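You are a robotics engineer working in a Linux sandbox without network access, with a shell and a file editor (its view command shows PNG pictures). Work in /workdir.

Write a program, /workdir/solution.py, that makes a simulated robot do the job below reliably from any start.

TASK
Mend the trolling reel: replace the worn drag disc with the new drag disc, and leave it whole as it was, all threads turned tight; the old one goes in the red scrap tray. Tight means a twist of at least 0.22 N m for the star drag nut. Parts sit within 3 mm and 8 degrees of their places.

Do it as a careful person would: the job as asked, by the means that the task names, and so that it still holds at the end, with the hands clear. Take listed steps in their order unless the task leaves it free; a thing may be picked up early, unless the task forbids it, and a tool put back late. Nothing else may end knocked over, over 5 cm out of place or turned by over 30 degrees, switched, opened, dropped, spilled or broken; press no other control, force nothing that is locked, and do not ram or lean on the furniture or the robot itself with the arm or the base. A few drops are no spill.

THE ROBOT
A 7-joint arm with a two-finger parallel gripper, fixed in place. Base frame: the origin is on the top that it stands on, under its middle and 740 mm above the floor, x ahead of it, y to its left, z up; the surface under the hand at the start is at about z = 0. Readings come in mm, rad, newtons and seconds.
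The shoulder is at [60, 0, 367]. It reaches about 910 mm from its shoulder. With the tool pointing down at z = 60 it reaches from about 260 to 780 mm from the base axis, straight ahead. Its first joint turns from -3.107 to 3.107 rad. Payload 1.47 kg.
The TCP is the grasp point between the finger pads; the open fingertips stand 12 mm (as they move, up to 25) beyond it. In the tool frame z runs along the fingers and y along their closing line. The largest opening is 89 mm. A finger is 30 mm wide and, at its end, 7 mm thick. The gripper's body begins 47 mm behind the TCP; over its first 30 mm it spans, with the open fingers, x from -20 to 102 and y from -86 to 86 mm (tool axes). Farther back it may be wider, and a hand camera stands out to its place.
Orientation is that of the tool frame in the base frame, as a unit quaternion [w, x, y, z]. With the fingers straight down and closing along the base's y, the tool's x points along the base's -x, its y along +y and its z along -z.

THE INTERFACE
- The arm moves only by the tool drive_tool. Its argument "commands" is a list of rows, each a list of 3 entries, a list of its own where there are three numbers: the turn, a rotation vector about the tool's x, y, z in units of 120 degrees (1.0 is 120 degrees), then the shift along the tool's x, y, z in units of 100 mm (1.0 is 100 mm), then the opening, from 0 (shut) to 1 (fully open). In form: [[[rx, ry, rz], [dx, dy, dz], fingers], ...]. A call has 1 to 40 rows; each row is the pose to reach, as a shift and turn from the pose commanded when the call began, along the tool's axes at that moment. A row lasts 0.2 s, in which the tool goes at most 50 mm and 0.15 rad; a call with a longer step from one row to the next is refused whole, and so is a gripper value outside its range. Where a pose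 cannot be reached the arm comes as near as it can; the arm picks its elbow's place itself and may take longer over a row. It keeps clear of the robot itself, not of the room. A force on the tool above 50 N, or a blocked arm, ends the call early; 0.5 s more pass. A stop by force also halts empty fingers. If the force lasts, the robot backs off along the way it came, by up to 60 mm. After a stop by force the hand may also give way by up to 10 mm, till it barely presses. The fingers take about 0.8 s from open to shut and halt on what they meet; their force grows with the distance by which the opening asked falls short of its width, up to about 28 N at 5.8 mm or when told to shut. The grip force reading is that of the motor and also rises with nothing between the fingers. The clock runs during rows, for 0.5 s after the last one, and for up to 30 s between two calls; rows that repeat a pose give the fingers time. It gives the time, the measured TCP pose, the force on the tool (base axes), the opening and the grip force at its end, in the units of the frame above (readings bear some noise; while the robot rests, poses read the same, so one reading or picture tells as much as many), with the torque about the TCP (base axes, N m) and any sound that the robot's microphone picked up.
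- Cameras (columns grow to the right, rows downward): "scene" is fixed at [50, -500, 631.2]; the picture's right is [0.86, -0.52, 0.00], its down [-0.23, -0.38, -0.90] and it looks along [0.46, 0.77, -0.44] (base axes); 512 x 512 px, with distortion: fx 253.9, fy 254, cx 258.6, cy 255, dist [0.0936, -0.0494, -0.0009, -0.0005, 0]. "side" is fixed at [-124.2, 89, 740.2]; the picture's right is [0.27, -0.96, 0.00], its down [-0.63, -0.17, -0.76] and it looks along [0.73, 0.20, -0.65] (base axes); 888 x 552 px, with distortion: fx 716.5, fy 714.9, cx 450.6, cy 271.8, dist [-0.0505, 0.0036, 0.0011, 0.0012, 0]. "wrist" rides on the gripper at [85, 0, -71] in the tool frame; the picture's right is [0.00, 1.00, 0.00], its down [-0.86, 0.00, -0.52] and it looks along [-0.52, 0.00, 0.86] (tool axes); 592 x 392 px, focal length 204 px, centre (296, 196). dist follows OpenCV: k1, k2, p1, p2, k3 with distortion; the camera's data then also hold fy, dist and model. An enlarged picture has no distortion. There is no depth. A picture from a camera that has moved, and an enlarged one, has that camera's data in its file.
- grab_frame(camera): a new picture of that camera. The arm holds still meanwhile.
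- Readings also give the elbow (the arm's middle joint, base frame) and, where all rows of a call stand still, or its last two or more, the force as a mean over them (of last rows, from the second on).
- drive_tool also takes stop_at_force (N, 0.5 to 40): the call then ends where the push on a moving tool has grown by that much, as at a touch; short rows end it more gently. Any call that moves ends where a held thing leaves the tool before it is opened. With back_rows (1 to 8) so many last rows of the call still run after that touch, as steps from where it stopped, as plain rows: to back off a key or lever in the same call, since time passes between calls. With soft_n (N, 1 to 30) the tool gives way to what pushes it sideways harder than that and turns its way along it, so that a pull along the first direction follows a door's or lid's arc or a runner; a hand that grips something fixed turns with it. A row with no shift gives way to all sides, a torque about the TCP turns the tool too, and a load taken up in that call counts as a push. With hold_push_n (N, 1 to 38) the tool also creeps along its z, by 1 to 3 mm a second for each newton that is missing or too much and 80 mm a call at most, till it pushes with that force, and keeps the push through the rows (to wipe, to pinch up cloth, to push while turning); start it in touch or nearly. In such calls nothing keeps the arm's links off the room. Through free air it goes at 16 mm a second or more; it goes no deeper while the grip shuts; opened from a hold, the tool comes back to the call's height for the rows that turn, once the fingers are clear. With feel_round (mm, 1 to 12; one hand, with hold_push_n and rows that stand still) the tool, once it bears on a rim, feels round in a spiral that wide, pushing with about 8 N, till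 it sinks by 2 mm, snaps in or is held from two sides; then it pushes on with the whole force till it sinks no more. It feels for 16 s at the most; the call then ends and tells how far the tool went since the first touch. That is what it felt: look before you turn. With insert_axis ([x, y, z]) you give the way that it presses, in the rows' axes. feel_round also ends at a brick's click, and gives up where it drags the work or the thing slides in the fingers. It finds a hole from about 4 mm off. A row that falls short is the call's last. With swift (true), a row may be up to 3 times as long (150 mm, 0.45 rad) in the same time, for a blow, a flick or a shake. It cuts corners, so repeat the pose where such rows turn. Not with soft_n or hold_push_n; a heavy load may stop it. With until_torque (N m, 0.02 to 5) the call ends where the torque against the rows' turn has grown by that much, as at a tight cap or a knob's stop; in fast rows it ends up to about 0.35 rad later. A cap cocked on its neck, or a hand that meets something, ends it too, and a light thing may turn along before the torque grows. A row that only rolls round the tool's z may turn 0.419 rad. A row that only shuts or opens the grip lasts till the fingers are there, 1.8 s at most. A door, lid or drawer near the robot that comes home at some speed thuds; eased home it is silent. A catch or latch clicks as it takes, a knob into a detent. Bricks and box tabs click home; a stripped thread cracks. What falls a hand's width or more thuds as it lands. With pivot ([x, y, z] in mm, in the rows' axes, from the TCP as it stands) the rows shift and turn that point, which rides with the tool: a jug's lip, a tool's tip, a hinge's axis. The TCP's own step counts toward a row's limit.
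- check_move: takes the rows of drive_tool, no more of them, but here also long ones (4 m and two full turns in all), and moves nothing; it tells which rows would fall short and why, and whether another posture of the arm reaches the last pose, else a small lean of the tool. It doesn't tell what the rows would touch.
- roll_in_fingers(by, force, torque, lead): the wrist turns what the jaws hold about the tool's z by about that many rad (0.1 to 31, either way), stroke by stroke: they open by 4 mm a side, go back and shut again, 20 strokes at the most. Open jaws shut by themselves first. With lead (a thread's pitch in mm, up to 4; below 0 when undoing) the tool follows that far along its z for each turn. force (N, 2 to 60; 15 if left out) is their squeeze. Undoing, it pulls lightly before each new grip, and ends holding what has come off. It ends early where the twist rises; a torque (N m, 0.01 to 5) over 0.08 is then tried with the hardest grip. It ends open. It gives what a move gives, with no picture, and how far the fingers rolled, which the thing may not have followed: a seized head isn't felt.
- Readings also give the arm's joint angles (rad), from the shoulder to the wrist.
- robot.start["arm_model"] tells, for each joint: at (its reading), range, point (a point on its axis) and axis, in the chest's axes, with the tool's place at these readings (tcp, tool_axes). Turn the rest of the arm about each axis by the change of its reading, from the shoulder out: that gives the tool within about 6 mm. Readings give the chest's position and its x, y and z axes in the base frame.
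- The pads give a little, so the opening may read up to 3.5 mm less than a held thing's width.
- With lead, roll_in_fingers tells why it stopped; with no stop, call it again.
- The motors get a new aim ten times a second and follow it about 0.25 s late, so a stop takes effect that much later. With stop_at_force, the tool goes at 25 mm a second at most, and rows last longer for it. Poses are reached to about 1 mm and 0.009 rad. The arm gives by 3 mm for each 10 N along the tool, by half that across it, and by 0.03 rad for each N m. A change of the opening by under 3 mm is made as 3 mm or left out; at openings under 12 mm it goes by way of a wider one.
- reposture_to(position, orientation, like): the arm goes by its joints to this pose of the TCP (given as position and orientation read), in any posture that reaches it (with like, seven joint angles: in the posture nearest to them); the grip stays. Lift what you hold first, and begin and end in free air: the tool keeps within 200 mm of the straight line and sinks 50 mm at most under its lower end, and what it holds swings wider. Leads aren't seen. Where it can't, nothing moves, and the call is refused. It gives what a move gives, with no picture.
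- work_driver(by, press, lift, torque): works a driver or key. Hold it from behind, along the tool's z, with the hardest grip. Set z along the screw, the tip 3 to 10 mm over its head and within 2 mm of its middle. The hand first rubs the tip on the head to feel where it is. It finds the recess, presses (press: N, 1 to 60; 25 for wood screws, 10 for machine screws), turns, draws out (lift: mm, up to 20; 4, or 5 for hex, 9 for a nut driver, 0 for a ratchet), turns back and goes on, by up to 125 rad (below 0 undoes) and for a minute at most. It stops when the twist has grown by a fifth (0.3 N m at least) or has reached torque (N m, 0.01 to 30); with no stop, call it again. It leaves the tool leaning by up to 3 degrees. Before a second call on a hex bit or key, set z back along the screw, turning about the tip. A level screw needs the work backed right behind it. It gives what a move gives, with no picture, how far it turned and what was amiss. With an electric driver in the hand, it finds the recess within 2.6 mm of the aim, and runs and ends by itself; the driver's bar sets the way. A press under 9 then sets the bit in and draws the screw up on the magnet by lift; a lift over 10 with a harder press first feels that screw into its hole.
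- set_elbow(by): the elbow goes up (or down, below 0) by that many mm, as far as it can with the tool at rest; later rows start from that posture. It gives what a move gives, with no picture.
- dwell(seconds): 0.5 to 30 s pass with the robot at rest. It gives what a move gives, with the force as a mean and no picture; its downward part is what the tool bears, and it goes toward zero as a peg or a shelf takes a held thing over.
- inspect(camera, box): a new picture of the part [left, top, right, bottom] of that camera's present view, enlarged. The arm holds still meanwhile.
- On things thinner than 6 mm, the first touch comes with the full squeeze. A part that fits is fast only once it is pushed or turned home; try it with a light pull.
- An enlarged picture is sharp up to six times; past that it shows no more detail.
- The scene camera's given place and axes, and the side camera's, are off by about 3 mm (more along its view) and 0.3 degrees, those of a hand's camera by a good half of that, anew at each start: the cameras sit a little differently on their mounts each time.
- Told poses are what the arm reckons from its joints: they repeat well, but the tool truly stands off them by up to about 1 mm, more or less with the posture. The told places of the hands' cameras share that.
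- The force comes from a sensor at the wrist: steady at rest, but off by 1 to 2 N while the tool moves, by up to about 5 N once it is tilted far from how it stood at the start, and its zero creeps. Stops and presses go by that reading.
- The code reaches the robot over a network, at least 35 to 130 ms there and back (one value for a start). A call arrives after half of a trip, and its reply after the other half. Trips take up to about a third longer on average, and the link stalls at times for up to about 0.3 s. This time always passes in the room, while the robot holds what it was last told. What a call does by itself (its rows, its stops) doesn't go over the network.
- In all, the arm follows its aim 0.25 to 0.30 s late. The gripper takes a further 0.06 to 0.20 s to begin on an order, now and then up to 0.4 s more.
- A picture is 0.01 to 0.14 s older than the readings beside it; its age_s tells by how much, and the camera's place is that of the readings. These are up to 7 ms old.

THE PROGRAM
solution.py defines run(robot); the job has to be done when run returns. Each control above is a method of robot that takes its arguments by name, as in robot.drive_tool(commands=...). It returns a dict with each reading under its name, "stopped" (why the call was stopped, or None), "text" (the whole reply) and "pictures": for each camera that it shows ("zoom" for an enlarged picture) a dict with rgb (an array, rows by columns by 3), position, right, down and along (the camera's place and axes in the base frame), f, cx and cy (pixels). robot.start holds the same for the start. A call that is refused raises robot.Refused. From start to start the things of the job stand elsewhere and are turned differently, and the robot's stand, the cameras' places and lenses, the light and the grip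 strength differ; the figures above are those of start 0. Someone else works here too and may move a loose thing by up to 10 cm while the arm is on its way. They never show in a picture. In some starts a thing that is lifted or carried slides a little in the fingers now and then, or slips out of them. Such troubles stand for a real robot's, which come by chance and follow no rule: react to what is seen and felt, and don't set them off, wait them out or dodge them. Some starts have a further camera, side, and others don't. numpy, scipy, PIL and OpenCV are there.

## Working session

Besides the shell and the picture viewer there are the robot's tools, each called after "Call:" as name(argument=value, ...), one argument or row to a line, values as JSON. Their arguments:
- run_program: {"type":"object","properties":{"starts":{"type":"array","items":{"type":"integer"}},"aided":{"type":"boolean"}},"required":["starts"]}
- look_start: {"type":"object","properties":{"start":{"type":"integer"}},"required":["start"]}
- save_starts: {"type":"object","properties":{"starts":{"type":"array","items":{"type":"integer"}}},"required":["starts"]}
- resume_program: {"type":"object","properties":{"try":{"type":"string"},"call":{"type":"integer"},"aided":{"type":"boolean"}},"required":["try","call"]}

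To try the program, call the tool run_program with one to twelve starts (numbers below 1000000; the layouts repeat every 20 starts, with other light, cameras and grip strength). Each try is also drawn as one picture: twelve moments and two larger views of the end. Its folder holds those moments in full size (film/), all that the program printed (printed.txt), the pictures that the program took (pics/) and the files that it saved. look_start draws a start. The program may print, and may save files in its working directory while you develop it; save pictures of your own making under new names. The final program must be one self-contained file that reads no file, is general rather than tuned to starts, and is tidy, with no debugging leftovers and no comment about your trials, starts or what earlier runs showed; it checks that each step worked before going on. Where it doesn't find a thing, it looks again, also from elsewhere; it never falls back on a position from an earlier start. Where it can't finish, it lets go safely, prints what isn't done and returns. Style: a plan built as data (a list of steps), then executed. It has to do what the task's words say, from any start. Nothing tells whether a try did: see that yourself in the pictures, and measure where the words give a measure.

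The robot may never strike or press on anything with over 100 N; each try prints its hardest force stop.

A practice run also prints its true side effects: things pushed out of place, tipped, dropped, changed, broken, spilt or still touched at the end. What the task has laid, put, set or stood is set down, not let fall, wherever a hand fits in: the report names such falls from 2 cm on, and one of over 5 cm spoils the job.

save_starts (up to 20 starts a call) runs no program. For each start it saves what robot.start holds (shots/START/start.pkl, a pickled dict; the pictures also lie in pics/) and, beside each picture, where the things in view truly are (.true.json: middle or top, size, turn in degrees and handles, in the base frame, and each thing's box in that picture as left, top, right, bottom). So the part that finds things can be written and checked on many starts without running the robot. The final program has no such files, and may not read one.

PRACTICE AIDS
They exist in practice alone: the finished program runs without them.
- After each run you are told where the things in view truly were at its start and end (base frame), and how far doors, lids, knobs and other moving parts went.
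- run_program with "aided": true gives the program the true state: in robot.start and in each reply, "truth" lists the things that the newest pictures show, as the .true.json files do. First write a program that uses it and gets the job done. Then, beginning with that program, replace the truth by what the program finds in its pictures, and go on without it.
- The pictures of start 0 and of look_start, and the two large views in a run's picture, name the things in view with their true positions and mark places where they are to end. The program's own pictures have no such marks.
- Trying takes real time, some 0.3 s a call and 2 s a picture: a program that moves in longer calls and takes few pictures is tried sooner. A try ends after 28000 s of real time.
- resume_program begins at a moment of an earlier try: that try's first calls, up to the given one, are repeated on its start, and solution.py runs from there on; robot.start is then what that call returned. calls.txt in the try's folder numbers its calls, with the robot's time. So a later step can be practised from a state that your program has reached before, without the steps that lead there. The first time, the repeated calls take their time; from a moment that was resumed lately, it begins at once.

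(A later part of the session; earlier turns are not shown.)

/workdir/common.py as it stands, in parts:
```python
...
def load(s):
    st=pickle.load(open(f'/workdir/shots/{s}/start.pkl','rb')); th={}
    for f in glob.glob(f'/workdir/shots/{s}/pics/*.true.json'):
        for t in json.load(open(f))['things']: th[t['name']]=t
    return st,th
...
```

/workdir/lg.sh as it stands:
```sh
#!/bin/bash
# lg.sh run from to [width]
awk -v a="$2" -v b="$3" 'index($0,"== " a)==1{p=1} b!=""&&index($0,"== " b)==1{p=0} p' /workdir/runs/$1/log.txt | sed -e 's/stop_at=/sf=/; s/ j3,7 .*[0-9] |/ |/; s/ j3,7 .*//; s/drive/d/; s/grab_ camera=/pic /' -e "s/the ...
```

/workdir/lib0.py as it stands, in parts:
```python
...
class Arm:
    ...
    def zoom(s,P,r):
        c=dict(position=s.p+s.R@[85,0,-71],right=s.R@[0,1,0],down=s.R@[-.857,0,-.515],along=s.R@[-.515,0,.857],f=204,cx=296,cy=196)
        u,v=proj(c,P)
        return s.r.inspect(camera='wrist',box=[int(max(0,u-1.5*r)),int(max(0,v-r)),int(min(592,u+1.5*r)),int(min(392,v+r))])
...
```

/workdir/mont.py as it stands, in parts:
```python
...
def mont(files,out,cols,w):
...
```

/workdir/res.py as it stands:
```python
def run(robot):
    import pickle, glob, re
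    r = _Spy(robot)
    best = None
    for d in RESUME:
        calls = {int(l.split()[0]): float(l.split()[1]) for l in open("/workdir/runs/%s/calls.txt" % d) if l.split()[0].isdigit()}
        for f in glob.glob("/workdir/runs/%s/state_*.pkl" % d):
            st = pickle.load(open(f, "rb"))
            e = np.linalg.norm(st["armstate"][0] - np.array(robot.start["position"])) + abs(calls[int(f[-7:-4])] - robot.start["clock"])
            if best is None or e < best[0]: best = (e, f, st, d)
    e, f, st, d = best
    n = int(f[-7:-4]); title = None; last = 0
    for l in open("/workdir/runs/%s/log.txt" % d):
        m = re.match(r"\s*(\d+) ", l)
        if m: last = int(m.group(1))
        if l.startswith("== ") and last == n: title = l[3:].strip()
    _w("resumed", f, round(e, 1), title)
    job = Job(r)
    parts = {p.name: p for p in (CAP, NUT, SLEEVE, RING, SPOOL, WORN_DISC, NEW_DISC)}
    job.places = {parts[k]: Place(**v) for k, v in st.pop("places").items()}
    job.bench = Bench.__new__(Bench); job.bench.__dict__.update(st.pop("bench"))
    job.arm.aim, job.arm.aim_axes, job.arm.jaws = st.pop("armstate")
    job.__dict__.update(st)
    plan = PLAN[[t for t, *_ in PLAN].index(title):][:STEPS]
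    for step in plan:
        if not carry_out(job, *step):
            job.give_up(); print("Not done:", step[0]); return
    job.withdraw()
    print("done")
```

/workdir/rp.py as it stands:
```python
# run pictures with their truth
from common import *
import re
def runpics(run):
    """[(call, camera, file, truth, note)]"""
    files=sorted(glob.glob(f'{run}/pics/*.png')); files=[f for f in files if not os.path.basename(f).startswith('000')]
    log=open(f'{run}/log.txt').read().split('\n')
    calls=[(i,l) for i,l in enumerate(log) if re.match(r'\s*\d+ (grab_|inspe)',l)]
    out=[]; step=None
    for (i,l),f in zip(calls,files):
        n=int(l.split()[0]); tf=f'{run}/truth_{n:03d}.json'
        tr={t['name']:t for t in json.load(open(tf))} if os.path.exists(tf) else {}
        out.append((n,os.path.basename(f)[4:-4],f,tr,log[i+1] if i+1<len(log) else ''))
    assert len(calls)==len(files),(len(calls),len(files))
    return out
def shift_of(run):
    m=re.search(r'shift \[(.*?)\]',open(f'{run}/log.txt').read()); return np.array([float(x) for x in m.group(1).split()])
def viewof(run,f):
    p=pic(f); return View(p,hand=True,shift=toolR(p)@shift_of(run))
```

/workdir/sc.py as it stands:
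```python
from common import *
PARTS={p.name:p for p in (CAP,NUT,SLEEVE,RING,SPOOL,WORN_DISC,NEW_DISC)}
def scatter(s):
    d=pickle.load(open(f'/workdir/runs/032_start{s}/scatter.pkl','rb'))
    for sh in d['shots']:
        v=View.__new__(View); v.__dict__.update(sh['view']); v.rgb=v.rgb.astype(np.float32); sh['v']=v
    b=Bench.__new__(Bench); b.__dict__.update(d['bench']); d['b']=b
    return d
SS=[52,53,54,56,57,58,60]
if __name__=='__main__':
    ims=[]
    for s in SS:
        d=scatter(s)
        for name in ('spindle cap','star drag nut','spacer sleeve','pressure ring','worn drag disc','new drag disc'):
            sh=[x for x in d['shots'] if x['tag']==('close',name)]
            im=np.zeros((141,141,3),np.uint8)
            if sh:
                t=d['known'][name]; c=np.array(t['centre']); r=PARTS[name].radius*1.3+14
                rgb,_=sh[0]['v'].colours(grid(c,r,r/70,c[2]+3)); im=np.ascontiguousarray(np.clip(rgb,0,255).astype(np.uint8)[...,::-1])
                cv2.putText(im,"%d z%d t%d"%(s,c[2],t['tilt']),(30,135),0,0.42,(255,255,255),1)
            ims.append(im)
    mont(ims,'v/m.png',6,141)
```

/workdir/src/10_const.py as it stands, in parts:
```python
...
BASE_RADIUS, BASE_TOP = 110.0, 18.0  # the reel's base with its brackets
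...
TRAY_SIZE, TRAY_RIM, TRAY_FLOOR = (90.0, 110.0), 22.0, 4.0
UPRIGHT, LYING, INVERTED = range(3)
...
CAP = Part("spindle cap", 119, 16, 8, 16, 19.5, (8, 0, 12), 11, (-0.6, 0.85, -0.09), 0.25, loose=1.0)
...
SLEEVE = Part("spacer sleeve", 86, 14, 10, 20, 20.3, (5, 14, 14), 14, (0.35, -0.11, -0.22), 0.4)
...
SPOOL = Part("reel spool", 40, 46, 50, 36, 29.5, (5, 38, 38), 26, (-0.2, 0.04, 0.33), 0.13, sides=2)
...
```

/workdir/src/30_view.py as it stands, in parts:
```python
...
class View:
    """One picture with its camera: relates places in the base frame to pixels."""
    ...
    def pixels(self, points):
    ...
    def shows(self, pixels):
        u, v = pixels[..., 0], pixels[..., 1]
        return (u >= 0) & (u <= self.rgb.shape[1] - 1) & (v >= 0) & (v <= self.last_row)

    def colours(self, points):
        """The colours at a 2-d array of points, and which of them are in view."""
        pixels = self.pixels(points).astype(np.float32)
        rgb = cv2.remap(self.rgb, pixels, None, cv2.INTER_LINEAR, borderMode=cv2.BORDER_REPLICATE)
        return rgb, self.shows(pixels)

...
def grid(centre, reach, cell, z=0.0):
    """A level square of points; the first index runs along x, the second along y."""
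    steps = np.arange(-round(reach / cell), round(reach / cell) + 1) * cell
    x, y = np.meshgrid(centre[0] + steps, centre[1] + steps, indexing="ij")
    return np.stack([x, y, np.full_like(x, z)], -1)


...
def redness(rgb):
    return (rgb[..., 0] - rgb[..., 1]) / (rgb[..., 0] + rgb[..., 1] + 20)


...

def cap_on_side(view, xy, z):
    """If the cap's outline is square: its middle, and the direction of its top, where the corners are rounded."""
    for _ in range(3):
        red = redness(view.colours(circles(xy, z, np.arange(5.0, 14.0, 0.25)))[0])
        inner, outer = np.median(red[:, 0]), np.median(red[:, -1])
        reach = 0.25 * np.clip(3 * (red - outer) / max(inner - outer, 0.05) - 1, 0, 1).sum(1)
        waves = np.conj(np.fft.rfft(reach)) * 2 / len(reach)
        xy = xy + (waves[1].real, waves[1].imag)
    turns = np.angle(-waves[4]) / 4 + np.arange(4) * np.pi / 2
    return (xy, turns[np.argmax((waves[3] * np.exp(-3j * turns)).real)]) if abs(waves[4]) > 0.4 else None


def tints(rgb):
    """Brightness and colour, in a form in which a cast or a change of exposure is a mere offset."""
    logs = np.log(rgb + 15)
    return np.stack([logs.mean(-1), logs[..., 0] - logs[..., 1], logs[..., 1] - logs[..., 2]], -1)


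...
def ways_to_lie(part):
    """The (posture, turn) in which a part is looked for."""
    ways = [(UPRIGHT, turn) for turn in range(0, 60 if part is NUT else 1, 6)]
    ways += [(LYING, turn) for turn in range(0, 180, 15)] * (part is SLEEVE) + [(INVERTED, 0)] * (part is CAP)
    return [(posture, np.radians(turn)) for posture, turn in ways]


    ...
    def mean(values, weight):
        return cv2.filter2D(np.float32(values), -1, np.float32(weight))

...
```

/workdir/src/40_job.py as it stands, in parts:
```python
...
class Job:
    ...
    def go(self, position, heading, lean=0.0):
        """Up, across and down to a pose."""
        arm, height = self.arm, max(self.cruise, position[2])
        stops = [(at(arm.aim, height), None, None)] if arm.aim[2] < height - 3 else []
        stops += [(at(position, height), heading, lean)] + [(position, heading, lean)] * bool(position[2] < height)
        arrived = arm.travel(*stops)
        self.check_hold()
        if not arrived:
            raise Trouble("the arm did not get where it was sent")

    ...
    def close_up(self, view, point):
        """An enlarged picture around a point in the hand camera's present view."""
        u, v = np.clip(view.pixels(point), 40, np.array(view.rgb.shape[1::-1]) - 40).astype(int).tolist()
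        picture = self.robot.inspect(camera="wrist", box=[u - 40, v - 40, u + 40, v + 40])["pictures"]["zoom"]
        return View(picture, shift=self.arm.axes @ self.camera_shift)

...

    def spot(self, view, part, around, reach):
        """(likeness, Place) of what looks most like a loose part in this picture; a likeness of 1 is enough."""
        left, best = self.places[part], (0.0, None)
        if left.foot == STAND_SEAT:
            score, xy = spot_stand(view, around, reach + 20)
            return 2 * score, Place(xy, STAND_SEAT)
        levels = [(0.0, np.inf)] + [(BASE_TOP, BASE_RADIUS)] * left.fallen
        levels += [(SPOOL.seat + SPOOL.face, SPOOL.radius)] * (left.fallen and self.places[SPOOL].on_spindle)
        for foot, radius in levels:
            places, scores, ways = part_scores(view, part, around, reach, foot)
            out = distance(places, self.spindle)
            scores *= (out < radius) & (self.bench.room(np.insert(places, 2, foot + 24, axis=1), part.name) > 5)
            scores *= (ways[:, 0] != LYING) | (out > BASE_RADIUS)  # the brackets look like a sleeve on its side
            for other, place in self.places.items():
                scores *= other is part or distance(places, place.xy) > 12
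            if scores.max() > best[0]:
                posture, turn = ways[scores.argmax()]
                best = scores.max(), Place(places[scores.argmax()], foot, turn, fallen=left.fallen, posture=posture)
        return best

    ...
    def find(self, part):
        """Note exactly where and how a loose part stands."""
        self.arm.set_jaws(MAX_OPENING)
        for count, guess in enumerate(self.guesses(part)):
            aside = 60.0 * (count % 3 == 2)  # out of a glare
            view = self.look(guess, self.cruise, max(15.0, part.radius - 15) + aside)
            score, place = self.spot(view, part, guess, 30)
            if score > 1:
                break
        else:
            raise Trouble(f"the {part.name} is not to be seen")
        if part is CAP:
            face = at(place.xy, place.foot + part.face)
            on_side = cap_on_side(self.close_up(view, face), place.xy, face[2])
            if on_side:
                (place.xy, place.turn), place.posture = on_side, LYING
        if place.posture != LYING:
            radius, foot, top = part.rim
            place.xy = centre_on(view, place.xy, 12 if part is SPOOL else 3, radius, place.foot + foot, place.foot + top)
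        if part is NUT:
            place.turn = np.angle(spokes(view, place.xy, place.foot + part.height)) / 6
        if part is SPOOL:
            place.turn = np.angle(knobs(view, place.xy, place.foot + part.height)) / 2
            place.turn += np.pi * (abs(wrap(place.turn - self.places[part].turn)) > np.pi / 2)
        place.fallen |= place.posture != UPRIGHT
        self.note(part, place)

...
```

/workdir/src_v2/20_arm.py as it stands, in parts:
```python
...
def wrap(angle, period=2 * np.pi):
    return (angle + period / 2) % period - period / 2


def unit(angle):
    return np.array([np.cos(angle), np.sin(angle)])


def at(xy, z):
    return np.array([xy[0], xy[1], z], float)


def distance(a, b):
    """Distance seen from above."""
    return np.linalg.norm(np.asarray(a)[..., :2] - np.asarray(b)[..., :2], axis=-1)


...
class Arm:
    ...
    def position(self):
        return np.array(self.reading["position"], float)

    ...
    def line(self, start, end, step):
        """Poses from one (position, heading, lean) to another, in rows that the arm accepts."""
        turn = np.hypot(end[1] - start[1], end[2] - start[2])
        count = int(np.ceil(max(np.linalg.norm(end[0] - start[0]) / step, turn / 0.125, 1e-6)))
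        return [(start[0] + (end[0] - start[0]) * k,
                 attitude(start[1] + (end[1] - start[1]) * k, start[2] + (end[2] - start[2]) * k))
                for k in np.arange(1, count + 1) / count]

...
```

```bash
cd /workdir && ./lg.sh 033_start74 "take off the cap" "take off the nut" 230 | cut -c1-230; ./lg.sh 033_start74 "push on the cap" "" 260 | grep -E "pic|insp|FOUND|HEAD|!!" | sed 's/.*\(cap \[[^;]*\);.*/\1/' | head -40
```

```text
== take off the cap
  17 d19  t42 p[434.3,-314.7,164.9] F[0.3,-0.2,0.0] Tz0.00 w30.0
  18 d7 sf=4 t44 p[435.1,-314.5,146.7] F[0.2,-0.2,0.0] Tz0.01 w30.0
  19 d1  t45 p[434.8,-314.6,146.4] F[-0.6,-0.8,0.1] Tz-0.01 w16.1
  20 d15 sf=40 t48 p[435.4,-314.8,169.1] F[0.1,-0.3,-0.3] Tz-0.01 w16.1 | heard: pop
  21 d1 sf=10 t49 p[435.1,-314.4,172.6] F[0.2,-0.2,-0.1] Tz0.00 w16.1
  22 check4  | every row is in reach
   HEADING -16 (bearing -61) [ 0.   0.  19.5]
  23 d6  t51 p[290.6,-411.2,173.0] F[0.3,-0.2,0.0] Tz0.00 w16.1
  24 d16  t55 p[290.7,-410.8,45.7] F[0.9,-1.0,-0.9] Tz0.09 w16.1
  25 d1  t56 p[290.9,-410.7,45.9] F[0.7,-1.3,-0.6] Tz0.13 w28.1
   DROP spindle cap [ 291. -411.]
  26 d5  t58 p[290.7,-410.1,172.5] F[0.6,-1.4,-0.8] Tz0.13 w28.1
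  27 d11  t60 p[290.9,-411.1,172.4] F[0.3,-0.2,-0.2] Tz-0.01 w28.1
  28 d1  t62 p[290.9,-411.1,172.4] F[0.3,0.0,-0.1] Tz-0.01 w0.0
  29 d1  t62 p[290.9,-411.1,172.4] F[0.2,-0.1,-0.2] Tz-0.01 w0.0
!! TROUBLE the spindle cap slipped out of the fingers
  30 pic wrist | new  [551,-446,17] y-33 t0; spool [435,-315,63] y-45 t0; ring [435,-315,82] y-45 t0; sleeve [435,-315,93] y-45 t0; nut [435,-315,107] y-45 t0; cap [239,-345,8] y50 t90; tray [435,-517,11] y-78 t0; stand [551,-446,
  31 d1  t64 p[290.9,-411.1,172.4] F[0.2,0.0,-0.1] Tz-0.01 w13.9
  32 d8  t66 p[257.3,-349.8,164.7] F[0.3,-0.2,0.1] Tz-0.01 w88.8
  33 pic wrist | new  [551,-446,17] y-33 t0; spool [435,-315,63] y-45 t0; ring [435,-315,82] y-45 t0; sleeve [435,-315,93] y-45 t0; nut [435,-315,107] y-45 t0; cap [239,-345,8] y50 t90; tray [435,-517,11] y-78 t0; stand [551,-446,
   SPOT spindle cap 0.06 (array([ 311., -398.]), 0.0, np.float64(0.0))
  34 d7  t68 p[290.9,-411.4,270.2] F[0.3,-0.2,-0.1] Tz0.00 w88.8
  35 pic wrist | new  [551,-446,17] y-33 t0; spool [435,-315,63] y-45 t0; ring [435,-315,82] y-45 t0; sleeve [435,-315,93] y-45 t0; nut [435,-315,107] y-45 t0; cap [239,-345,8] y50 t90; tray [435,-517,11] y-78 t0; stand [551,-446,
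   SPOT spindle cap 1.87 (array([ 237., -345.]), 0.0, np.float64(0.0))
  36 d6  t70 p[205.1,-282.7,164.8] F[0.1,-0.4,0.0] Tz0.00 w88.8
  37 pic wrist | new  [551,-446,17] y-33 t0; spool [435,-315,63] y-45 t0; ring [435,-315,82] y-45 t0; sleeve [435,-315,93] y-45 t0; nut [435,-315,107] y-45 t0; cap [239,-345,8] y50 t90; tray [435,-517,11] y-78 t0; stand [551,-446,
   SPOT spindle cap 1.52 (array([ 238., -344.]), 0.0, np.float64(0.0))
  38 inspe camera=wrist box=[253,47,333,127] | new  [551,-446,17] y-33 t0; spool [435,-315,63] y-45 t0; ring [435,-315,82] y-45 t0; sleeve [435,-315,93] y-45 t0; nut [435,-315,107] y-45 t0; cap [239,-345,8] y50 t90; tray [435,-517
   FOUND spindle cap [ 238.2 -344.8] foot 0.0 turn 233 posture 1
   HEADING -127 (bearing -63) [-10.    0.   19.5]
  39 d10  t73 p[232.3,-353.1,164.6] F[0.2,-0.2,0.0] Tz-0.01 w30.0
  40 d36 sf=4 t81 p[232.7,-353.6,29.9] F[0.2,-0.4,0.0] Tz0.00 w30.0
  41 d6 sf=4 t82 p[232.2,-353.3,24.9] F[0.4,-0.3,0.5] Tz0.00 w30.0 | stop 6: force; [line]
  42 d1 sf=10 t83 p[232.2,-353.3,25.6] F[0.4,-0.4,-0.1] Tz0.01 w30.0
  43 d1  t84 p[232.1,-353.4,26.8] F[0.2,0.0,0.0] Tz0.00 w16.1
  44 d30 sf=10 t91 p[232.0,-352.9,172.6] F[0.2,-0.2,-0.2] Tz0.00 w16.1
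  45 check6  | every row is in reach
   HEADING -16 (bearing -61) [-10.    0.   19.5]
  46 d17  t95 p[290.8,-410.6,172.8] F[0.1,-0.3,-0.1] Tz0.01 w16.1
  47 d15  t99 p[278.1,-406.7,54.7] F[0.8,-1.3,-0.7] Tz0.13 w16.1
  48 d24 sf=3 t102 p[278.6,-407.0,25.4] F[0.9,-1.3,-0.7] Tz0.11 w16.1 | stop 13: force; [line]
  49 d1  t102 p[278.6,-407.0,25.4] F[1.0,-1.3,-0.5] Tz0.12 w16.1
  50 d1  t104 p[278.6,-407.0,25.3] F[0.9,-1.2,-0.8] Tz0.10 w30.4
  51 d5  t105 p[278.4,-406.6,165.2] F[1.0,-1.3,-0.7] Tz0.11 w30.4
  52 d11  t108 p[278.1,-407.0,165.0] F[0.1,-0.2,-0.1] Tz-0.01 w30.4
cap [291,-410,8] y-15 t90
cap [291,-410,8] y-15 t90
   FOUND spindle cap [ 290.5 -410.3] foot 0.0 turn 75 posture 1
   HEADING -105 (bearing -61) [-10.    0.   19.5]
   HEADING -16 (bearing -61) [-10.    0.   19.5]
cap [286,-409,8] y37 t180
cap [286,-409,8] y37 t180
   FOUND spindle cap [ 285.  -408.1] foot 0.0 turn 0 posture 2.0
   HEADING -61 (bearing -61) [-10.    0.   19.5]
   HEADING -16 (bearing -61) [-10.    0.   19.5]
cap [286,-410,8] y75 t90
cap [286,-410,8] y75 t90
   FOUND spindle cap [ 285.2 -409.2] foot 0.0 turn 262 posture 1
   HEADING -98 (bearing -61) [-10.    0.   19.5]
   HEADING -16 (bearing -61) [-10.    0.   19.5]
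cap [292,-410,8] y165 t90
cap [292,-410,8] y165 t90
   FOUND spindle cap [ 291.1 -410.4] foot 0.0 turn 75 posture 1
   HEADING -105 (bearing -61) [-10.    0.   19.5]
   HEADING -16 (bearing -61) [-10.    0.   19.5]
cap [287,-408,8] y-31 t180
cap [287,-408,8] y-31 t180
   FOUND spindle cap [ 285.7 -407.6] foot 0.0 turn 0 posture 2.0
   HEADING -61 (bearing -61) [-10.    0.   19.5]
   HEADING -16 (bearing -61) [-10.    0.   19.5]
cap [285,-409,8] y73 t90
cap [285,-409,8] y73 t90
   FOUND spindle cap [ 284.  -408.3] foot 0.0 turn 260 posture 1
   HEADING -100 (bearing -61) [-10.    0.   19.5]
   HEADING -16 (bearing -61) [-10.    0.   19.5]
cap [291,-410,8] y165 t90
cap [291,-410,8] y165 t90
   FOUND spindle cap [ 290.4 -410.2] foot 0.0 turn 75 posture 1
   HEADING -105 (bearing -61) [-10.    0.   19.5]
   HEADING -16 (bearing -61) [-10.    0.   19.5]
cap [286,-410,8] y-121 t180
cap [286,-410,8] y-121 t180
   FOUND spindle cap [ 285.3 -408.8] foot 0.0 turn 0 posture 2.0
   HEADING -61 (bearing -61) [-10.    0.   19.5]
!! TROUBLE the spindle cap does not sit squarely in the fingers
```

```bash
cd /workdir && ls runs/033_start74/pics | grep -i zoom | head -30; cat mont.py; cat capt.py | head -60
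```

```text
047_zoom.json
047_zoom.png
285_zoom.json
285_zoom.png
303_zoom.json
303_zoom.png
322_zoom.json
322_zoom.png
340_zoom.json
340_zoom.png
358_zoom.json
358_zoom.png
376_zoom.json
376_zoom.png
394_zoom.json
394_zoom.png
412_zoom.json
412_zoom.png
431_zoom.json
431_zoom.png
449_zoom.json
449_zoom.png
467_zoom.json
467_zoom.png
485_zoom.json
485_zoom.png
502_zoom.json
502_zoom.png
520_zoom.json
520_zoom.png
import sys,cv2,numpy as np
def mont(files,out,cols,w):
    ims=[]
    for f in files:
        im=cv2.imread(f) if isinstance(f,str) else f
        h=int(im.shape[0]*w/im.shape[1]); ims.append(cv2.resize(im,(w,h),interpolation=cv2.INTER_AREA if w<im.shape[1] else cv2.INTER_CUBIC))
    H=max(i.shape[0] for i in ims)
    rows=(len(ims)+cols-1)//cols
    M=np.zeros((rows*H,cols*w,3),np.uint8)
    for k,i in enumerate(ims):
        M[k//cols*H:k//cols*H+i.shape[0],k%cols*w:k%cols*w+w]=i
        cv2.putText(M,str(k),(k%cols*w+3,k//cols*H+16),0,0.55,(0,255,255),2)
    cv2.imwrite(out,M)
if __name__=='__main__':
    mont(sys.argv[4:],sys.argv[1],int(sys.argv[2]),int(sys.argv[3]))

def run(robot):
    r = _Spy(robot)
    arm = Arm(r)
    def pic():
        o = r.grab_frame(camera="wrist")
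        c = [t for t in o["truth"] if t["name"] == "spindle cap"]
        return (c[0]["centre"], c[0]["tilt"]) if c else None
    xy = arm.position[:2].copy()
    arm.grip(30)
    arm.travel((at(xy, 177), None, None)); arm.grip(0)
    print("rest", pic())
    arm.slide(at(xy, 154), 3, gently=16)
    out = []
    for k in range(11):
        arm.follow([(arm.aim - (0, 0, 1.3), arm.aim_axes)] * 2)
        t = arm.reading["text"]
        out.append("p%s F%s %s" % (arm.reading["position"], arm.reading["wrist_force"], [l for l in t.split("\n") if "heard" in l] or ""))
    print("\n".join(out))
    arm.travel((at(xy, 177), None, None))
    print("end", pic())
```

```bash
cd /workdir && P=runs/033_start74/pics; python3 mont.py v/m.png 4 300 $P/047_zoom.png $P/285_zoom.png $P/303_zoom.png $P/322_zoom.png $P/340_zoom.png $P/358_zoom.png $P/376_zoom.png $P/394_zoom.png
```

```text
(no output)
```

View /workdir/v/m.png

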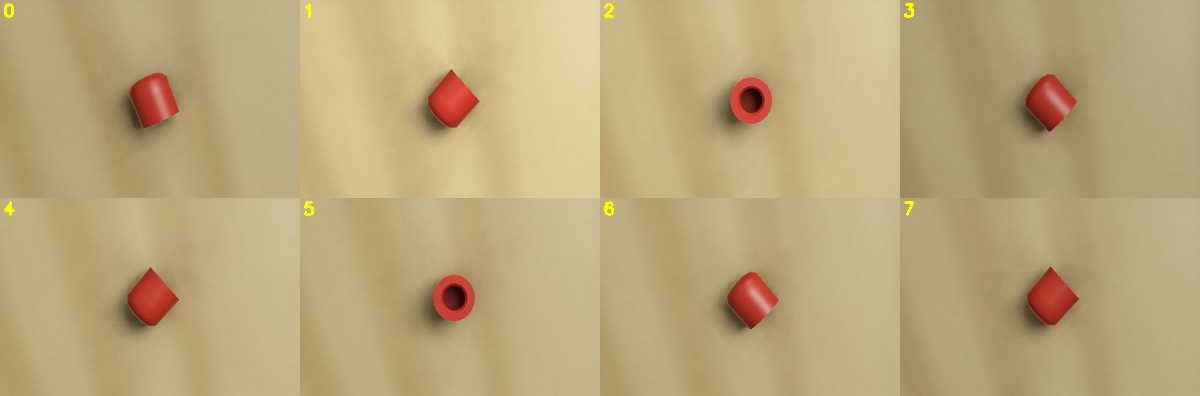

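```bash
cd /workdir && ls runs/*/pics/*zoom.png | cut -d/ -f2 | uniq -c; cat runs/033_start74/pics/047_zoom.json; ls runs/033_start74 | head -30; cat runs/033_start74/truth_038.json | head -c 1500; cat det3.py | head -50; cat cap1.py | head -50
```

```text
     12 002_start0
      1 004_start5
      3 005_start5
      6 006_start5
     21 007_start5
      6 008_start5
      6 033_start61
      2 033_start63
      2 033_start64
      3 033_start66
      3 033_start70
     23 033_start74
{"position": [244.3, -358.5, 233.9], "right": [-0.8886, -0.4586, -0.003], "down": [-0.3937, 0.7595, 0.518], "along": [-0.2352, 0.4615, -0.8554], "f": 1001.7, "cx": 310.7, "cy": 730.1, "age_s": 0.049}calls.txt
film
film.png
log.txt
pics
printed.txt
solution.py
state_016.pkl
state_052.pkl
state_120.pkl
state_154.pkl
state_165.pkl
state_242.pkl
truth_004.json
truth_006.json
truth_008.json
truth_009.json
truth_010.json
truth_012.json
truth_014.json
truth_016.json
truth_030.json
truth_033.json
truth_035.json
truth_037.json
truth_038.json
truth_133.json
truth_136.json
truth_138.json
truth_140.json
[{"name": "new drag disc", "centre": [551.0, -446.0, 17.0], "size": [48.0, 46.0, 6.0], "yaw": -33.0, "tilt": 0, "foot_top_z": [14.0, 20.0]}, {"name": "reel spool", "centre": [435.0, -315.0, 63.0], "size": [100.0, 100.0, 46.0], "yaw": -45.0, "tilt": 0, "foot_top_z": [40.0, 86.0]}, {"name": "pressure ring", "centre": [435.0, -315.0, 82.0], "size": [32.0, 30.0, 8.0], "yaw": -45.0, "tilt": 0, "foot_top_z": [78.0, 86.0]}, {"name": "spacer sleeve", "centre": [435.0, -315.0, 93.0], "size": [20.0, 20.0, 14.0], "yaw": -45.0, "tilt": 0, "foot_top_z": [86.0, 100.0]}, {"name": "star drag nut", "centre": [435.0, -315.0, 107.0], "size": [44.0, 42.0, 14.0], "yaw": -45.0, "tilt": 0, "foot_top_z": [100.0, 114.0]}, {"name":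 "spindle cap", "centre": [239.0, -345.0, 8.0], "size": [16.0, 16.0, 16.0], "yaw": 50.0, "tilt": 90, "foot_top_z": [-2.0, 18.0]}, {"name": "red scrap tray inside", "top": [435.0, -517.0, 4.0], "size": [94.0, 74.0], "yaw": -78.0}, {"name": "red scrap tray", "centre": [435.0, -517.0, 11.0], "size": [110.0, 90.0, 22.0], "yaw": -78.0, "tilt": 0, "foot_top_z": [0.0, 22.0]}, {"name": "leaflet", "centre": [517.0, -77.0, 133.0], "size": [420.0, 193.0, 265.0], "yaw": -39.0, "tilt": 0, "foot_top_z": [0.0, 265.0]}, {"name": "peg stand", "centre": [551.0, -446.0, 12.0], "size": [68.0, 68.0, 24.0], "yaw": -33.0, "tilt": 0, "foot_top_z": [0.0, 24.0]}]from ds import *
import collections,sys
D=dataset(); R=collections.defaultdict(list)
names=[n for n in PARTS if len(sys.argv)<2 or any(a in n for a in sys.argv[1:])]
for j,x in enumerate(D):
    v=x['v']; wide=v.origin[2]>300
    for name in names:
        p=PARTS[name]; t=x['truth'].get(name)
        if not t: continue
        c=np.array(t['centre'])
        if -5<c[2]<11+p.height/2 and v.shows(v.pixels(circles(c,c[2],p.radius+3,8))).all() and distance(c,v.origin)/(v.origin[2]-c[2])<(1.0 if wide else 0.35) and not (wide and j%3):
            pts,s,k=part_scores(v,p,c+(3,3,0),30 if not wide else 100,0)
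            near=distance(pts,c)<(8 if p is not SPOOL else 12); i=np.argmax(s*near)
            R[name,wide,'true'].append((s[i],x['run'],t['tilt'],int(k[i][0]),round(float(distance(pts[i],c)),1),int(np.degrees(k[i][1])),t['yaw']))
        if j%4==1:
            pts,s,k=part_scores(v,p,v.origin,250 if wide else 95,0)
            s=s*(x['b'].headroom(pts)>30)*(distance(pts,x['spindle'])>57)
            if p is SLEEVE: s=s*((k[:,0]!=LYING)|(distance(pts,x['spindle'])>110))
            for o,u in x['truth'].items():
                if o==name or o=='reel spool': s=s*(distance(pts,u['centre'])>(PARTS[o].radius+(p.radius+15 if o==name else 0)))
            i=s.argmax(); R[name,wide,'false'].append((s[i],x['run'],pts[i].round()))
for name in names:
    for wide in (False,True):
        T=sorted(R[name,wide,'true'],key=lambda a:a[0]); F=sorted(R[name,wide,'false'],key=lambda a:-a[0])
        print('%-15s %s n%d'%(name,'wide ' if wide else 'close',len(T)),np.percentile([a[0] for a in T],[0,10,50,100]),'false',np.percentile([a[0] for a in F],[100,95,50]), [(round(float(a[0]),2),a[1],a[2]) for a in T[:2]], F[0][1:])
for name in ('spindle cap','spacer sleeve'):
    print(name,collections.Counter((int(a[2]),a[3]) for a in R[name,False,'true']))

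from ds import *
D=dataset(); ims=[]
for x in D:
    v=x['v']; t=x['truth'].get('spindle cap')
    if not t or v.origin[2]>300: continue
    c=np.array(t['centre'])
    if t["tilt"]>20 and -5<c[2]<19 and v.shows(v.pixels(circles(c,c[2],11,8))).all() and distance(c,v.origin)/(v.origin[2]-c[2])<0.35:
        pts,s,k=part_scores(v,CAP,c+(3,3,0),30,0); i=np.argmax(s)
        im=np.ascontiguousarray(np.clip(v.colours(grid(pts[i],16,0.3,11))[0],0,255).astype(np.uint8)[...,::-1])
        a4,a3,turn=cap_on_side(v,pts[i],11)
        if a4>0.25: cv2.line(im,(53,53),(int(53+45*np.sin(turn)),int(53+45*np.cos(turn))),(255,255,0),1)
        cv2.putText(im,"%.2f p%d %.2f %.2f"%(s[i],k[i][0],a4,a3),(0,103),0,0.33,(255,255,255),1); ims.append(im)
mont(ims,'v/m.png',9,107)
```

```bash
cd /workdir && cat ds.py | head -40; cat > cap2.py <<'EOF'
from ds import *
import glob,re,json,cv2
def cap2(view, xy, z):
    points = grid(xy, 15, 0.25, z)
    red = ndimage.gaussian_filter(redness(view.colours(points)[0]), 1.0)
    inside = points[red > np.percentile(red, [20, 90]).mean()][:, :2]
    ways = unit(np.arange(72) * 2 * np.pi / 72)
    waves = np.conj(np.fft.rfft((inside @ ways).max(0))) / 36
    turns = np.angle(-waves[4]) / 4 + np.arange(4) * np.pi / 2
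    return np.array([waves[1].real, waves[1].imag]), turns[np.argmax((waves[3] * np.exp(-3j * turns)).real)], abs(waves[4]), (waves[3] * np.exp(-3j * turns)).real
ims=[]
def show(v,c,t,tag):
    g=c[:2]+np.random.uniform(-1.5,1.5,2)
    xy,turn,a4,a3=cap2(v,g,11)
    im=np.ascontiguousarray(np.clip(v.colours(grid(xy,16,0.3,11))[0],0,255).astype(np.uint8)[...,::-1])
    if a4>0.25: cv2.line(im,(53,53),(int(53+45*np.sin(turn)),int(53+45*np.cos(turn))),(255,255,0),1)
    err=np.degrees(wrap(turn-np.radians(t['yaw']+90),np.pi))
    cv2.putText(im,"%.2f %.2f t%d"%(a4,a3.max(),t['tilt']),(0,103),0,0.33,(255,255,255),1); ims.append(im)
    print(tag,t['tilt'],"a4 %.2f"%a4,np.sort(a3).round(2)[2:],"err %.0f"%err if t['tilt']==90 else '',(xy-c[:2]).round(1))
for d in sorted(glob.glob('runs/033_*')):
    calls=[int(l.split()[0]) for l in open(d+'/log.txt') if ' inspe ' in l]
    for n,f in zip(calls,sorted(glob.glob(d+'/pics/*zoom.png'))):
        t=[t for t in json.load(open(d+'/truth_%03d.json'%n)) if t['name']=='spindle cap']
        if not t: continue
        p=json.load(open(f[:-3]+'json')); p['rgb']=cv2.imread(f)[...,::-1]
        v=View(p); c=np.array(t[0]['centre'])
        if not v.shows(v.pixels(c)): continue
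        show(v,c,t[0],d[-2:])
mont(ims,'v/m.png',10,107)
EOF
python3 cap2.py
```

```text
# dataset of wrist pictures with truth
from sc import *
from rp import runpics, viewof
def build():
    out=[]
    for s in SS:
        d=scatter(s)
        for sh in d['shots']:
            out.append(dict(run='032_%d'%s,view=sh['view'],truth=dict(d['known']),spindle=d['spindle'],bench=d['bench']))
    for run in sorted(glob.glob('runs/02[34]_*')):
        st=sorted(glob.glob(run+'/state_*.pkl'))
        st=pickle.load(open(st[0],'rb')); k=0
        for n,cam,f,tr,nx in runpics(run):
            if cam!='wrist' or n<20 or not tr: continue
            k+=1
            if '023' in run and (k%2 or k>60): continue
            v=viewof(run,f); dd=dict(v.__dict__); dd['rgb']=v.rgb.astype(np.uint8)
            out.append(dict(run=run[5:]+'_c%d'%n,view=dd,truth=tr,spindle=st['spindle'],bench=st['bench']))
    pickle.dump(out,open('v/ds.pkl','wb')); print(len(out))
def dataset():
    D=pickle.load(open('/workdir/v/ds.pkl','rb'))
    for x in D:
        v=View.__new__(View); v.__dict__.update(x['view']); v.rgb=v.rgb.astype(np.float32); x['v']=v
        b=Bench.__new__(Bench); b.__dict__.update(x['bench']); x['b']=b
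    return D
if __name__=='__main__':
    build()
    D=dataset(); import collections
    S=collections.defaultdict(list)
    for x in D:
        v=x['v']; 
        pts=grid(v.origin,200,8.0); rgb,sh=v.colours(pts); ref=np.median(np.log(rgb[sh]+15),0)
        for name,p in PARTS.items():
            t=x['truth'].get(name)
            if not t or t['centre'][2]>30 or 25<t['tilt']<155: continue
            c=np.array(t['centre']); off=distance(c,v.origin)/(v.origin[2]-c[2])
            if off>0.7: continue
            r={CAP:4,NUT:9,SLEEVE:7.5,RING:10,SPOOL:28}.get(p,14)
            rgb,sh=v.colours(circles(c,c[2]-p.height/2+p.face,[r],24))
            if not sh.all(): continue
61 90 a4 0.89 [0.01 0.35] err 0 [-0.6  0.7]
61 90 a4 0.88 [0.02 0.23] err -0 [-1.7 -0.2]
61 90 a4 0.87 [0.02 0.38] err -0 [-1.   0.3]
61 180 a4 0.01 [0.02 0.02]  [-1.8  0.2]
61 90 a4 0.87 [0.03 0.32] err 0 [-1.4 -0.1]
61 0 a4 0.01 [0.01 0.02]  [-1.8  1. ]
63 90 a4 0.88 [0.01 0.3 ] err -0 [0.2 0.7]
63 0 a4 0.03 [0.   0.01]  [-0.2  1. ]
64 90 a4 0.86 [0.01 0.34] err 1 [1.7 0.1]
64 90 a4 0.85 [0.   0.31] err -0 [0.6 2.1]
66 90 a4 0.90 [0.01 0.31] err 1 [1.9 1.4]
66 0 a4 0.01 [0.   0.01]  [0.7 0.4]
70 90 a4 0.86 [0.02 0.32] err 1 [ 1.4 -0.7]
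70 90 a4 0.85 [0.04 0.32] err 0 [ 1.9 -2.3]
70 0 a4 0.01 [0.   0.01]  [ 1.3 -1.1]
74 90 a4 0.88 [0.   0.28] err 0 [ 1.2 -1.1]
74 90 a4 0.87 [0.01 0.35] err 1 [ 1.9 -2.2]
74 180 a4 0.01 [0.02 0.03]  [ 1.7 -0.7]
74 90 a4 0.86 [0.01 0.24] err 0 [ 0.8 -0.7]
74 90 a4 0.87 [0.   0.35] err 0 [ 1.5 -2.3]
74 180 a4 0.00 [0.01 0.03]  [ 1.3 -1.1]
74 90 a4 0.87 [0.01 0.29] err 0 [ 0.7 -0.7]
74 90 a4 0.88 [0.04 0.36] err 0 [ 1.8 -2.2]
74 180 a4 0.01 [0.   0.02]  [ 1.9 -0.2]
74 90 a4 0.87 [0.01 0.24] err 1 [ 1.  -0.7]
74 90 a4 0.88 [0.02 0.38] err 0 [ 2.3 -1.7]
74 180 a4 0.01 [0.01 0.04]  [ 2.5 -1. ]
74 90 a4 0.88 [0.04 0.28] err -1 [ 1.7 -1.4]
74 90 a4 0.87 [0.01 0.36] err -1 [ 1.7 -2.1]
74 180 a4 0.00 [0.   0.04]  [ 2.  -0.6]
74 90 a4 0.87 [0.05 0.3 ] err 0 [ 1.2 -1.4]
74 90 a4 0.68 [0.61 1.07] err 65 [-1.9  4.1]
74 90 a4 0.87 [0.   0.32] err -0 [ 0.9 -2. ]
74 90 a4 1.38 [0.42 0.98] err -87 [3.9 3.5]
```

```bash
cd /workdir && ./lg.sh 033_start61 "take off the cap" "take off the nut" 900 | sed -E 's/\| .*(cap \[[^;]*);.*/| \1/' | sed -n '18,45p' | cut -c1-200; echo; ./lg.sh 033_start61 "take off the sleeve" "fit the sleeve" 900 | sed -E 's/\| .*(sleeve \[[^;]*);.*/| \1/' | sed -n '20,45p' | cut -c1-200; echo;  ./lg.sh 033_start64 "take off the sleeve" "fit the sleeve" 900 | sed -E 's/\| .*(sleeve \[[^;]*);.*/| \1/' | sed -n '20,42p' | cut -c1-200
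```

```text
  30 pic wrist | cap [521,58,8] y-153 t90
  31 d1  t69 p[426.7,142.2,172.3] F[-0.1,-0.3,0.1] Tz0.00 w14.1
  32 d16  t73 p[361.5,116.1,165.0] F[0.0,0.1,0.1] Tz0.00 w88.4
  33 pic wrist | cap [521,58,8] y-153 t90
   SPOT spindle cap 0.05 (array([450., 128.]), 0.0, np.float64(0.0))
  34 d7  t75 p[427.7,142.4,269.8] F[-0.3,-0.1,0.0] Tz0.01 w88.4
  35 pic wrist | cap [521,58,8] y-153 t90
   SPOT spindle cap 1.51 (array([523.,  56.]), 0.0, np.float64(0.0))
  36 d5  t77 p[453.1,46.7,164.9] F[-0.1,-0.2,0.0] Tz0.01 w88.4
  37 pic wrist | cap [521,58,8] y-153 t90
   SPOT spindle cap 2.11 (array([523.,  58.]), 0.0, np.float64(0.0))
  38 inspe camera=wrist box=[251,51,331,131] | cap [521,58,8] y-153 t90
   FOUND spindle cap [522.2  58.3] foot 0.0 turn 117 posture 1
   HEADING 117 (bearing 7) [-10.    0.   19.5]
  39 d17  t81 p[517.9,67.7,165.3] F[-0.1,-0.3,-0.1] Tz0.01 w29.9
  40 d36 sf=4 t89 p[517.4,67.9,30.3] F[0.1,0.0,0.0] Tz0.01 w29.9
  41 d6 sf=4 t91 p[518.1,68.2,25.9] F[0.2,-0.2,0.3] Tz0.01 w29.9 | stop 6: force; [line]
  42 d1 sf=10 t92 p[517.4,66.9,26.9] F[0.0,0.2,0.1] Tz0.01 w29.9
  43 d1  t93 p[517.4,67.0,26.8] F[0.0,0.1,0.2] Tz0.02 w15.2
  44 d30 sf=10 t100 p[517.1,67.5,172.3] F[0.0,0.1,-0.1] Tz0.00 w15.2
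  45 check4  | every row is in reach
   HEADING 126 (bearing 21) [-10.    0.   19.5]
  46 d4  t102 p[425.8,142.0,172.4] F[0.1,-0.2,-0.1] Tz0.01 w15.2
  47 d15  t103 p[432.0,135.9,173.0] F[0.3,-0.1,0.2] Tz-0.01 w0.0 | heard: thud / stop 7: the held thing left the tool; [meas]
  48 d1  t104 p[432.0,135.9,172.9] F[-0.1,-0.3,0.2] Tz-0.02 w0.0
!! TROUBLE the spindle cap slipped out of the fingers
  49 pic wrist | cap [368,191,8] y118 t90
  50 d1  t106 p[431.9,135.9,172.8] F[-0.2,-0.3,0.2] Tz-0.04 w14.1

 157 pic wrist | sleeve [540,51,7] y-142 t180
   SPOT spacer sleeve 0.07 (array([511., 158.]), 0.0, np.float64(1.0))
 158 d7  t324 p[499.3,150.9,269.7] F[-0.1,-0.2,0.2] Tz0.01 w88.9
 159 pic wrist | sleeve [540,51,7] y-142 t180
   SPOT spacer sleeve 1.73 (array([541.,  51.]), 0.0, np.float64(0.0))
 160 d5  t326 p[470.8,43.0,164.3] F[-0.4,0.0,0.1] Tz0.00 w88.9
 161 pic wrist | sleeve [540,51,7] y-142 t180
   SPOT spacer sleeve 1.97 (array([540.,  51.]), 0.0, np.float64(0.0))
   FOUND spacer sleeve [540.6  50.8] foot 0.0 turn 0 posture 0.0
   HEADING 6 (bearing 6) [ 0.   0.  20.3]
 162 d3  t328 p[541.0,51.0,164.8] F[-0.3,0.0,0.3] Tz0.00 w33.7
 163 d36 sf=4 t336 p[540.8,51.3,30.4] F[-0.1,-0.2,0.5] Tz0.01 w33.7
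 164 d6 sf=4 t338 p[540.5,51.5,24.6] F[-0.1,0.0,0.6] Tz0.00 w33.7 | stop 5: force; [line]
 165 d1 sf=10 t339 p[540.9,51.4,25.5] F[-0.3,0.0,0.3] Tz0.01 w33.7
 166 d1  t340 p[540.9,51.4,25.5] F[-0.3,-0.1,0.2] Tz0.00 w19.1
 167 d30 sf=10 t345 p[541.1,50.7,141.2] F[-0.3,-0.2,0.0] Tz0.00 w0.0 | heard: thud / stop 24: the held thing left the tool; [meas]
 168 d1  t346 p[541.0,50.8,141.2] F[-0.1,0.1,-0.1] Tz0.01 w0.0
!! TROUBLE the spacer sleeve slipped out of the fingers
 169 pic wrist | sleeve [516,53,9] y46 t90
 170 d1  t347 p[541.0,50.8,141.1] F[-0.1,-0.2,0.1] Tz0.01 w14.1
 171 d5 sf=15 t349 p[540.6,50.2,165.3] F[-0.3,0.0,0.1] Tz0.00 w14.1
 172 d3  t350 p[470.6,43.5,165.1] F[-0.4,-0.3,0.2] Tz-0.01 w88.9
 173 pic wrist | sleeve [516,53,9] y46 t90
   SPOT spacer sleeve 1.76 (array([517.,  54.]), 0.0, np.float64(1.0))
   FOUND spacer sleeve [516.9  53.8] foot 0.0 turn 135 posture 1.0
   HEADING -45 (bearing 7) [-10.    0.   20.3]

 155 pic wrist | sleeve [485,180,9] y-110 t90
   SPOT spacer sleeve 0.19 (array([489., 193.]), 0.0, np.float64(0.0))
 156 d7  t312 p[506.7,217.1,270.6] F[0.0,0.2,-0.1] Tz0.00 w88.3
 157 pic wrist | sleeve [485,180,9] y-110 t90
   SPOT spacer sleeve 1.60 (array([486., 181.]), 0.0, np.float64(1.0))
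 158 d5  t314 p[421.5,152.9,165.4] F[0.2,0.6,0.1] Tz0.01 w88.3
 159 pic wrist | sleeve [485,180,9] y-110 t90
   SPOT spacer sleeve 1.69 (array([485., 180.]), 0.0, np.float64(1.0))
   FOUND spacer sleeve [485.2 180.1] foot 0.0 turn 165 posture 1.0
   HEADING -15 (bearing 23) [-10.    0.   20.3]
 160 d7  t316 p[494.6,177.4,165.0] F[0.1,0.2,-0.1] Tz0.00 w34.3
 161 d36 sf=4 t324 p[495.1,177.5,30.5] F[-0.5,0.1,1.4] Tz0.00 w34.3
 162 d6 sf=4 t325 p[495.3,177.7,30.5] F[0.1,0.4,0.2] Tz0.00 w34.3 | stop 3: force; [line]
 163 d1 sf=10 t326 p[495.1,177.9,31.4] F[-0.2,0.0,0.0] Tz0.01 w34.3
 164 d1  t328 p[495.2,177.9,31.4] F[0.0,0.1,0.1] Tz0.00 w18.9
 165 d29 sf=10 t334 p[495.0,177.5,172.4] F[0.3,0.1,-0.2] Tz0.00 w18.9
 166 check6  | every row is in reach
   HEADING 101 (bearing 26) [-10.    0.   20.3]
 167 d18  t338 p[506.5,216.8,171.7] F[-0.3,0.1,-0.2] Tz0.00 w18.9
 168 d15  t342 p[508.3,203.1,54.4] F[-0.1,-0.2,-0.5] Tz-0.01 w0.0 | stop 15: the held thing left the tool; [meas]
 169 d1  t343 p[508.3,203.0,54.3] F[0.0,-0.1,-0.6] Tz-0.01 w0.0
!! TROUBLE the spacer sleeve slipped out of the fingers
 170 pic wrist | sleeve [513,170,7] y30 t180
```

```bash
cd /workdir && cp -r src src_v3 && python3 - <<'EOF'
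import re
def sub(f, a, b, n=1):
    s=open(f).read(); assert s.count(a)>=1, (f,a); open(f,'w').write(s.replace(a,b) if n==0 else s.replace(a,b,n))
V='src/30_view.py'; J='src/40_job.py'; P='src/50_plan.py'
s=open(V).read()
i=s.index('def cap_on_side'); j=s.index('def tints')
s=s[:i]+'''def cap_on_side(view, xy, z):
    """If the cap's outline is square: its middle, and the direction of its top, where the corners are rounded."""
    points = grid(xy, 15, 0.25, z)
    red = ndimage.gaussian_filter(redness(view.colours(points)[0]), 1.0)
    labels = ndimage.label(red >= np.percentile(red, [20, 90]).mean())[0]
    central = np.unique(labels[(distance(points, xy) < 6) & (labels > 0)])
    if not central.size:
        return None
    extents = (points[np.isin(labels, central), :2] @ unit(np.radians(np.arange(0, 360, 5)))).max(0)
    waves = np.conj(np.fft.rfft(extents)) * 2 / len(extents)
    turns = np.angle(-waves[4]) / 4 + np.arange(4) * np.pi / 2
    top = turns[np.argmax((waves[3] * np.exp(-3j * turns)).real)]
    return (np.array([waves[1].real, waves[1].imag]), top) if abs(waves[4]) > 0.4 else None


'''+s[j:]
open(V,'w').write(s)
sub(V,'''    ways += [(LYING, turn) for turn in range(0, 180, 15)] * (part is SLEEVE) + [(INVERTED, 0)] * (part is CAP)
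''','''    if part is SLEEVE:
        ways += [(LYING, turn) for turn in range(0, 180, 15)]
    if part is CAP:
        ways += [(INVERTED, 0)]
''')
sub(J,'''        levels = [(0.0, np.inf)] + [(BASE_TOP, BASE_RADIUS)] * left.fallen
        levels += [(SPOOL.seat + SPOOL.face, SPOOL.radius)] * (left.fallen and self.places[SPOOL].on_spindle)
''','''        levels = [(0.0, np.inf)]  # (height, how far from the spindle it reaches)
        if left.fallen:
            levels.append((BASE_TOP, BASE_RADIUS))
            if self.places[SPOOL].on_spindle:
                levels.append((SPOOL.seat + SPOOL.face, SPOOL.radius))
''')
sub(J,'''            for other, place in self.places.items():
                scores *= other is part or distance(places, place.xy) > 12
''','''            if part is CAP:
                scores *= self.off_tray(places) > 6  # the tray's corners look like the cap
            for other, place in self.places.items():
                scores *= other is part or distance(places, place.xy) > 12
''')
sub(J,"fallen=left.fallen, posture=posture)","fallen=left.fallen, posture=int(posture))")
sub(J,'''    def spot(self, view''','''    def off_tray(self, places):
        """How far places lie outside the tray's rim."""
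        xy, length = self.tray
        return (abs((places - xy) @ unit(length + np.array([np.pi / 2, 0]))) - np.divide(TRAY_SIZE, 2)).max(-1)

    def spot(self, view''')
sub(J,'''            face = at(place.xy, place.foot + part.face)
            on_side = cap_on_side(self.close_up(view, face), place.xy, face[2])
''','''            middle = at(place.xy, place.foot + part.radius)
            on_side = cap_on_side(self.close_up(view, middle), place.xy, middle[2])
''')
sub(J,'''        stops += [(at(position, height), heading, lean)] + [(position, heading, lean)] * bool(position[2] < height)
''','''        stops.append((at(position, height), heading, lean))
        if position[2] < height:
            stops.append((position, heading, lean))
''')
EOF
grep -n "\] \* " src/*.py; grep -n "STAND_RADIUS\|TABLE\b" src/*.py; awk 'length>120{print FILENAME": "FNR": "length}' src/*.py; cat common.py sc.py | head -60
```

```text
src/20_arm.py:173:        self.drive([self.row(self.aim, self.aim_axes)] * 3, hold_push_n=6, feel_round=4,
src/20_arm.py:188:            self.follow([(self.aim + at(np.clip(drift + 0.15 * push[:2], -1, 1), -1.3), self.aim_axes)] * 2)
src/30_view.py:13:        self.dist = list(picture.get("dist", [0.0] * 5))
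src/30_view.py:55:    xy = np.asarray(centre)[:2] + ways[:, None] * np.atleast_1d(radii)[None, :, None]
src/30_view.py:130:        for label in np.flatnonzero(np.bincount(labels.ravel())[1:] * 2.5 ** 2 > 6000) + 1:
src/30_view.py:181:    top = turns[np.argmax((waves[3] * np.exp(-3j * turns)).real)]
src/40_job.py:392:            self.arm.follow([(start, self.arm.aim_axes)] * 2)
src/40_job.py:416:            arm.follow([(pose, attitude(arm.heading))] * 2)
src/10_const.py:20:STAND_RADIUS, STAND_SEAT, STAND_TOP = 34.0, 14.0, 24.0
src/10_const.py:54:TABLE = (160, 139, 102)
src/10_const.py:55:STAND_MODEL = [(50, 0, 0, TABLE), (STAND_RADIUS, 0, 6, (90, 60, 38)), (23.4, 14, 20, (175, 140, 90)),
src/10_const.py:58:    (110, 0, 0, TABLE), (68, 0, 18, (93, 64, 38)), (56, 18, 34, (32, 23, 14)),
src/30_view.py: 211: 121
src/40_job.py: 277: 121
src/40_job.py: 307: 121
src/40_job.py: 379: 121
import glob,os,pickle,json,time
exec(''.join(open(f).read() for f in sorted(glob.glob('/workdir/src/[0-9]*.py'))))
from mont import mont
np.set_printoptions(suppress=True,precision=2)
def load(s):
    st=pickle.load(open(f'/workdir/shots/{s}/start.pkl','rb')); th={}
    for f in glob.glob(f'/workdir/shots/{s}/pics/*.true.json'):
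        for t in json.load(open(f))['things']: th[t['name']]=t
    return st,th
def pic(f):
    d=json.load(open(f[:-4]+'.json')); d['rgb']=cv2.imread(f)[...,::-1].copy(); return d
def survey(s):
    d=pickle.load(open(glob.glob(f'/workdir/runs/01[89]_start{s}/**/survey.pkl',recursive=True)[0],'rb')); th={}
    for o in [d['start']]+d['shots']:
        for t in o.get('truth',[]): th[t['name']]=t
    return d,th
def toolR(p):
    x=-0.857*np.array(p['down'])-0.515*np.array(p['along']); y=np.array(p['right']); return np.stack([x,y,np.cross(x,y)],1)
from common import *
PARTS={p.name:p for p in (CAP,NUT,SLEEVE,RING,SPOOL,WORN_DISC,NEW_DISC)}
def scatter(s):
    d=pickle.load(open(f'/workdir/runs/032_start{s}/scatter.pkl','rb'))
    for sh in d['shots']:
        v=View.__new__(View); v.__dict__.update(sh['view']); v.rgb=v.rgb.astype(np.float32); sh['v']=v
    b=Bench.__new__(Bench); b.__dict__.update(d['bench']); d['b']=b
    return d
SS=[52,53,54,56,57,58,60]
if __name__=='__main__':
    ims=[]
    for s in SS:
        d=scatter(s)
        for name in ('spindle cap','star drag nut','spacer sleeve','pressure ring','worn drag disc','new drag disc'):
            sh=[x for x in d['shots'] if x['tag']==('close',name)]
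            im=np.zeros((141,141,3),np.uint8)
            if sh:
                t=d['known'][name]; c=np.array(t['centre']); r=PARTS[name].radius*1.3+14
                rgb,_=sh[0]['v'].colours(grid(c,r,r/70,c[2]+3)); im=np.ascontiguousarray(np.clip(rgb,0,255).astype(np.uint8)[...,::-1])
                cv2.putText(im,"%d z%d t%d"%(s,c[2],t['tilt']),(30,135),0,0.42,(255,255,255),1)
            ims.append(im)
    mont(ims,'v/m.png',6,141)
```

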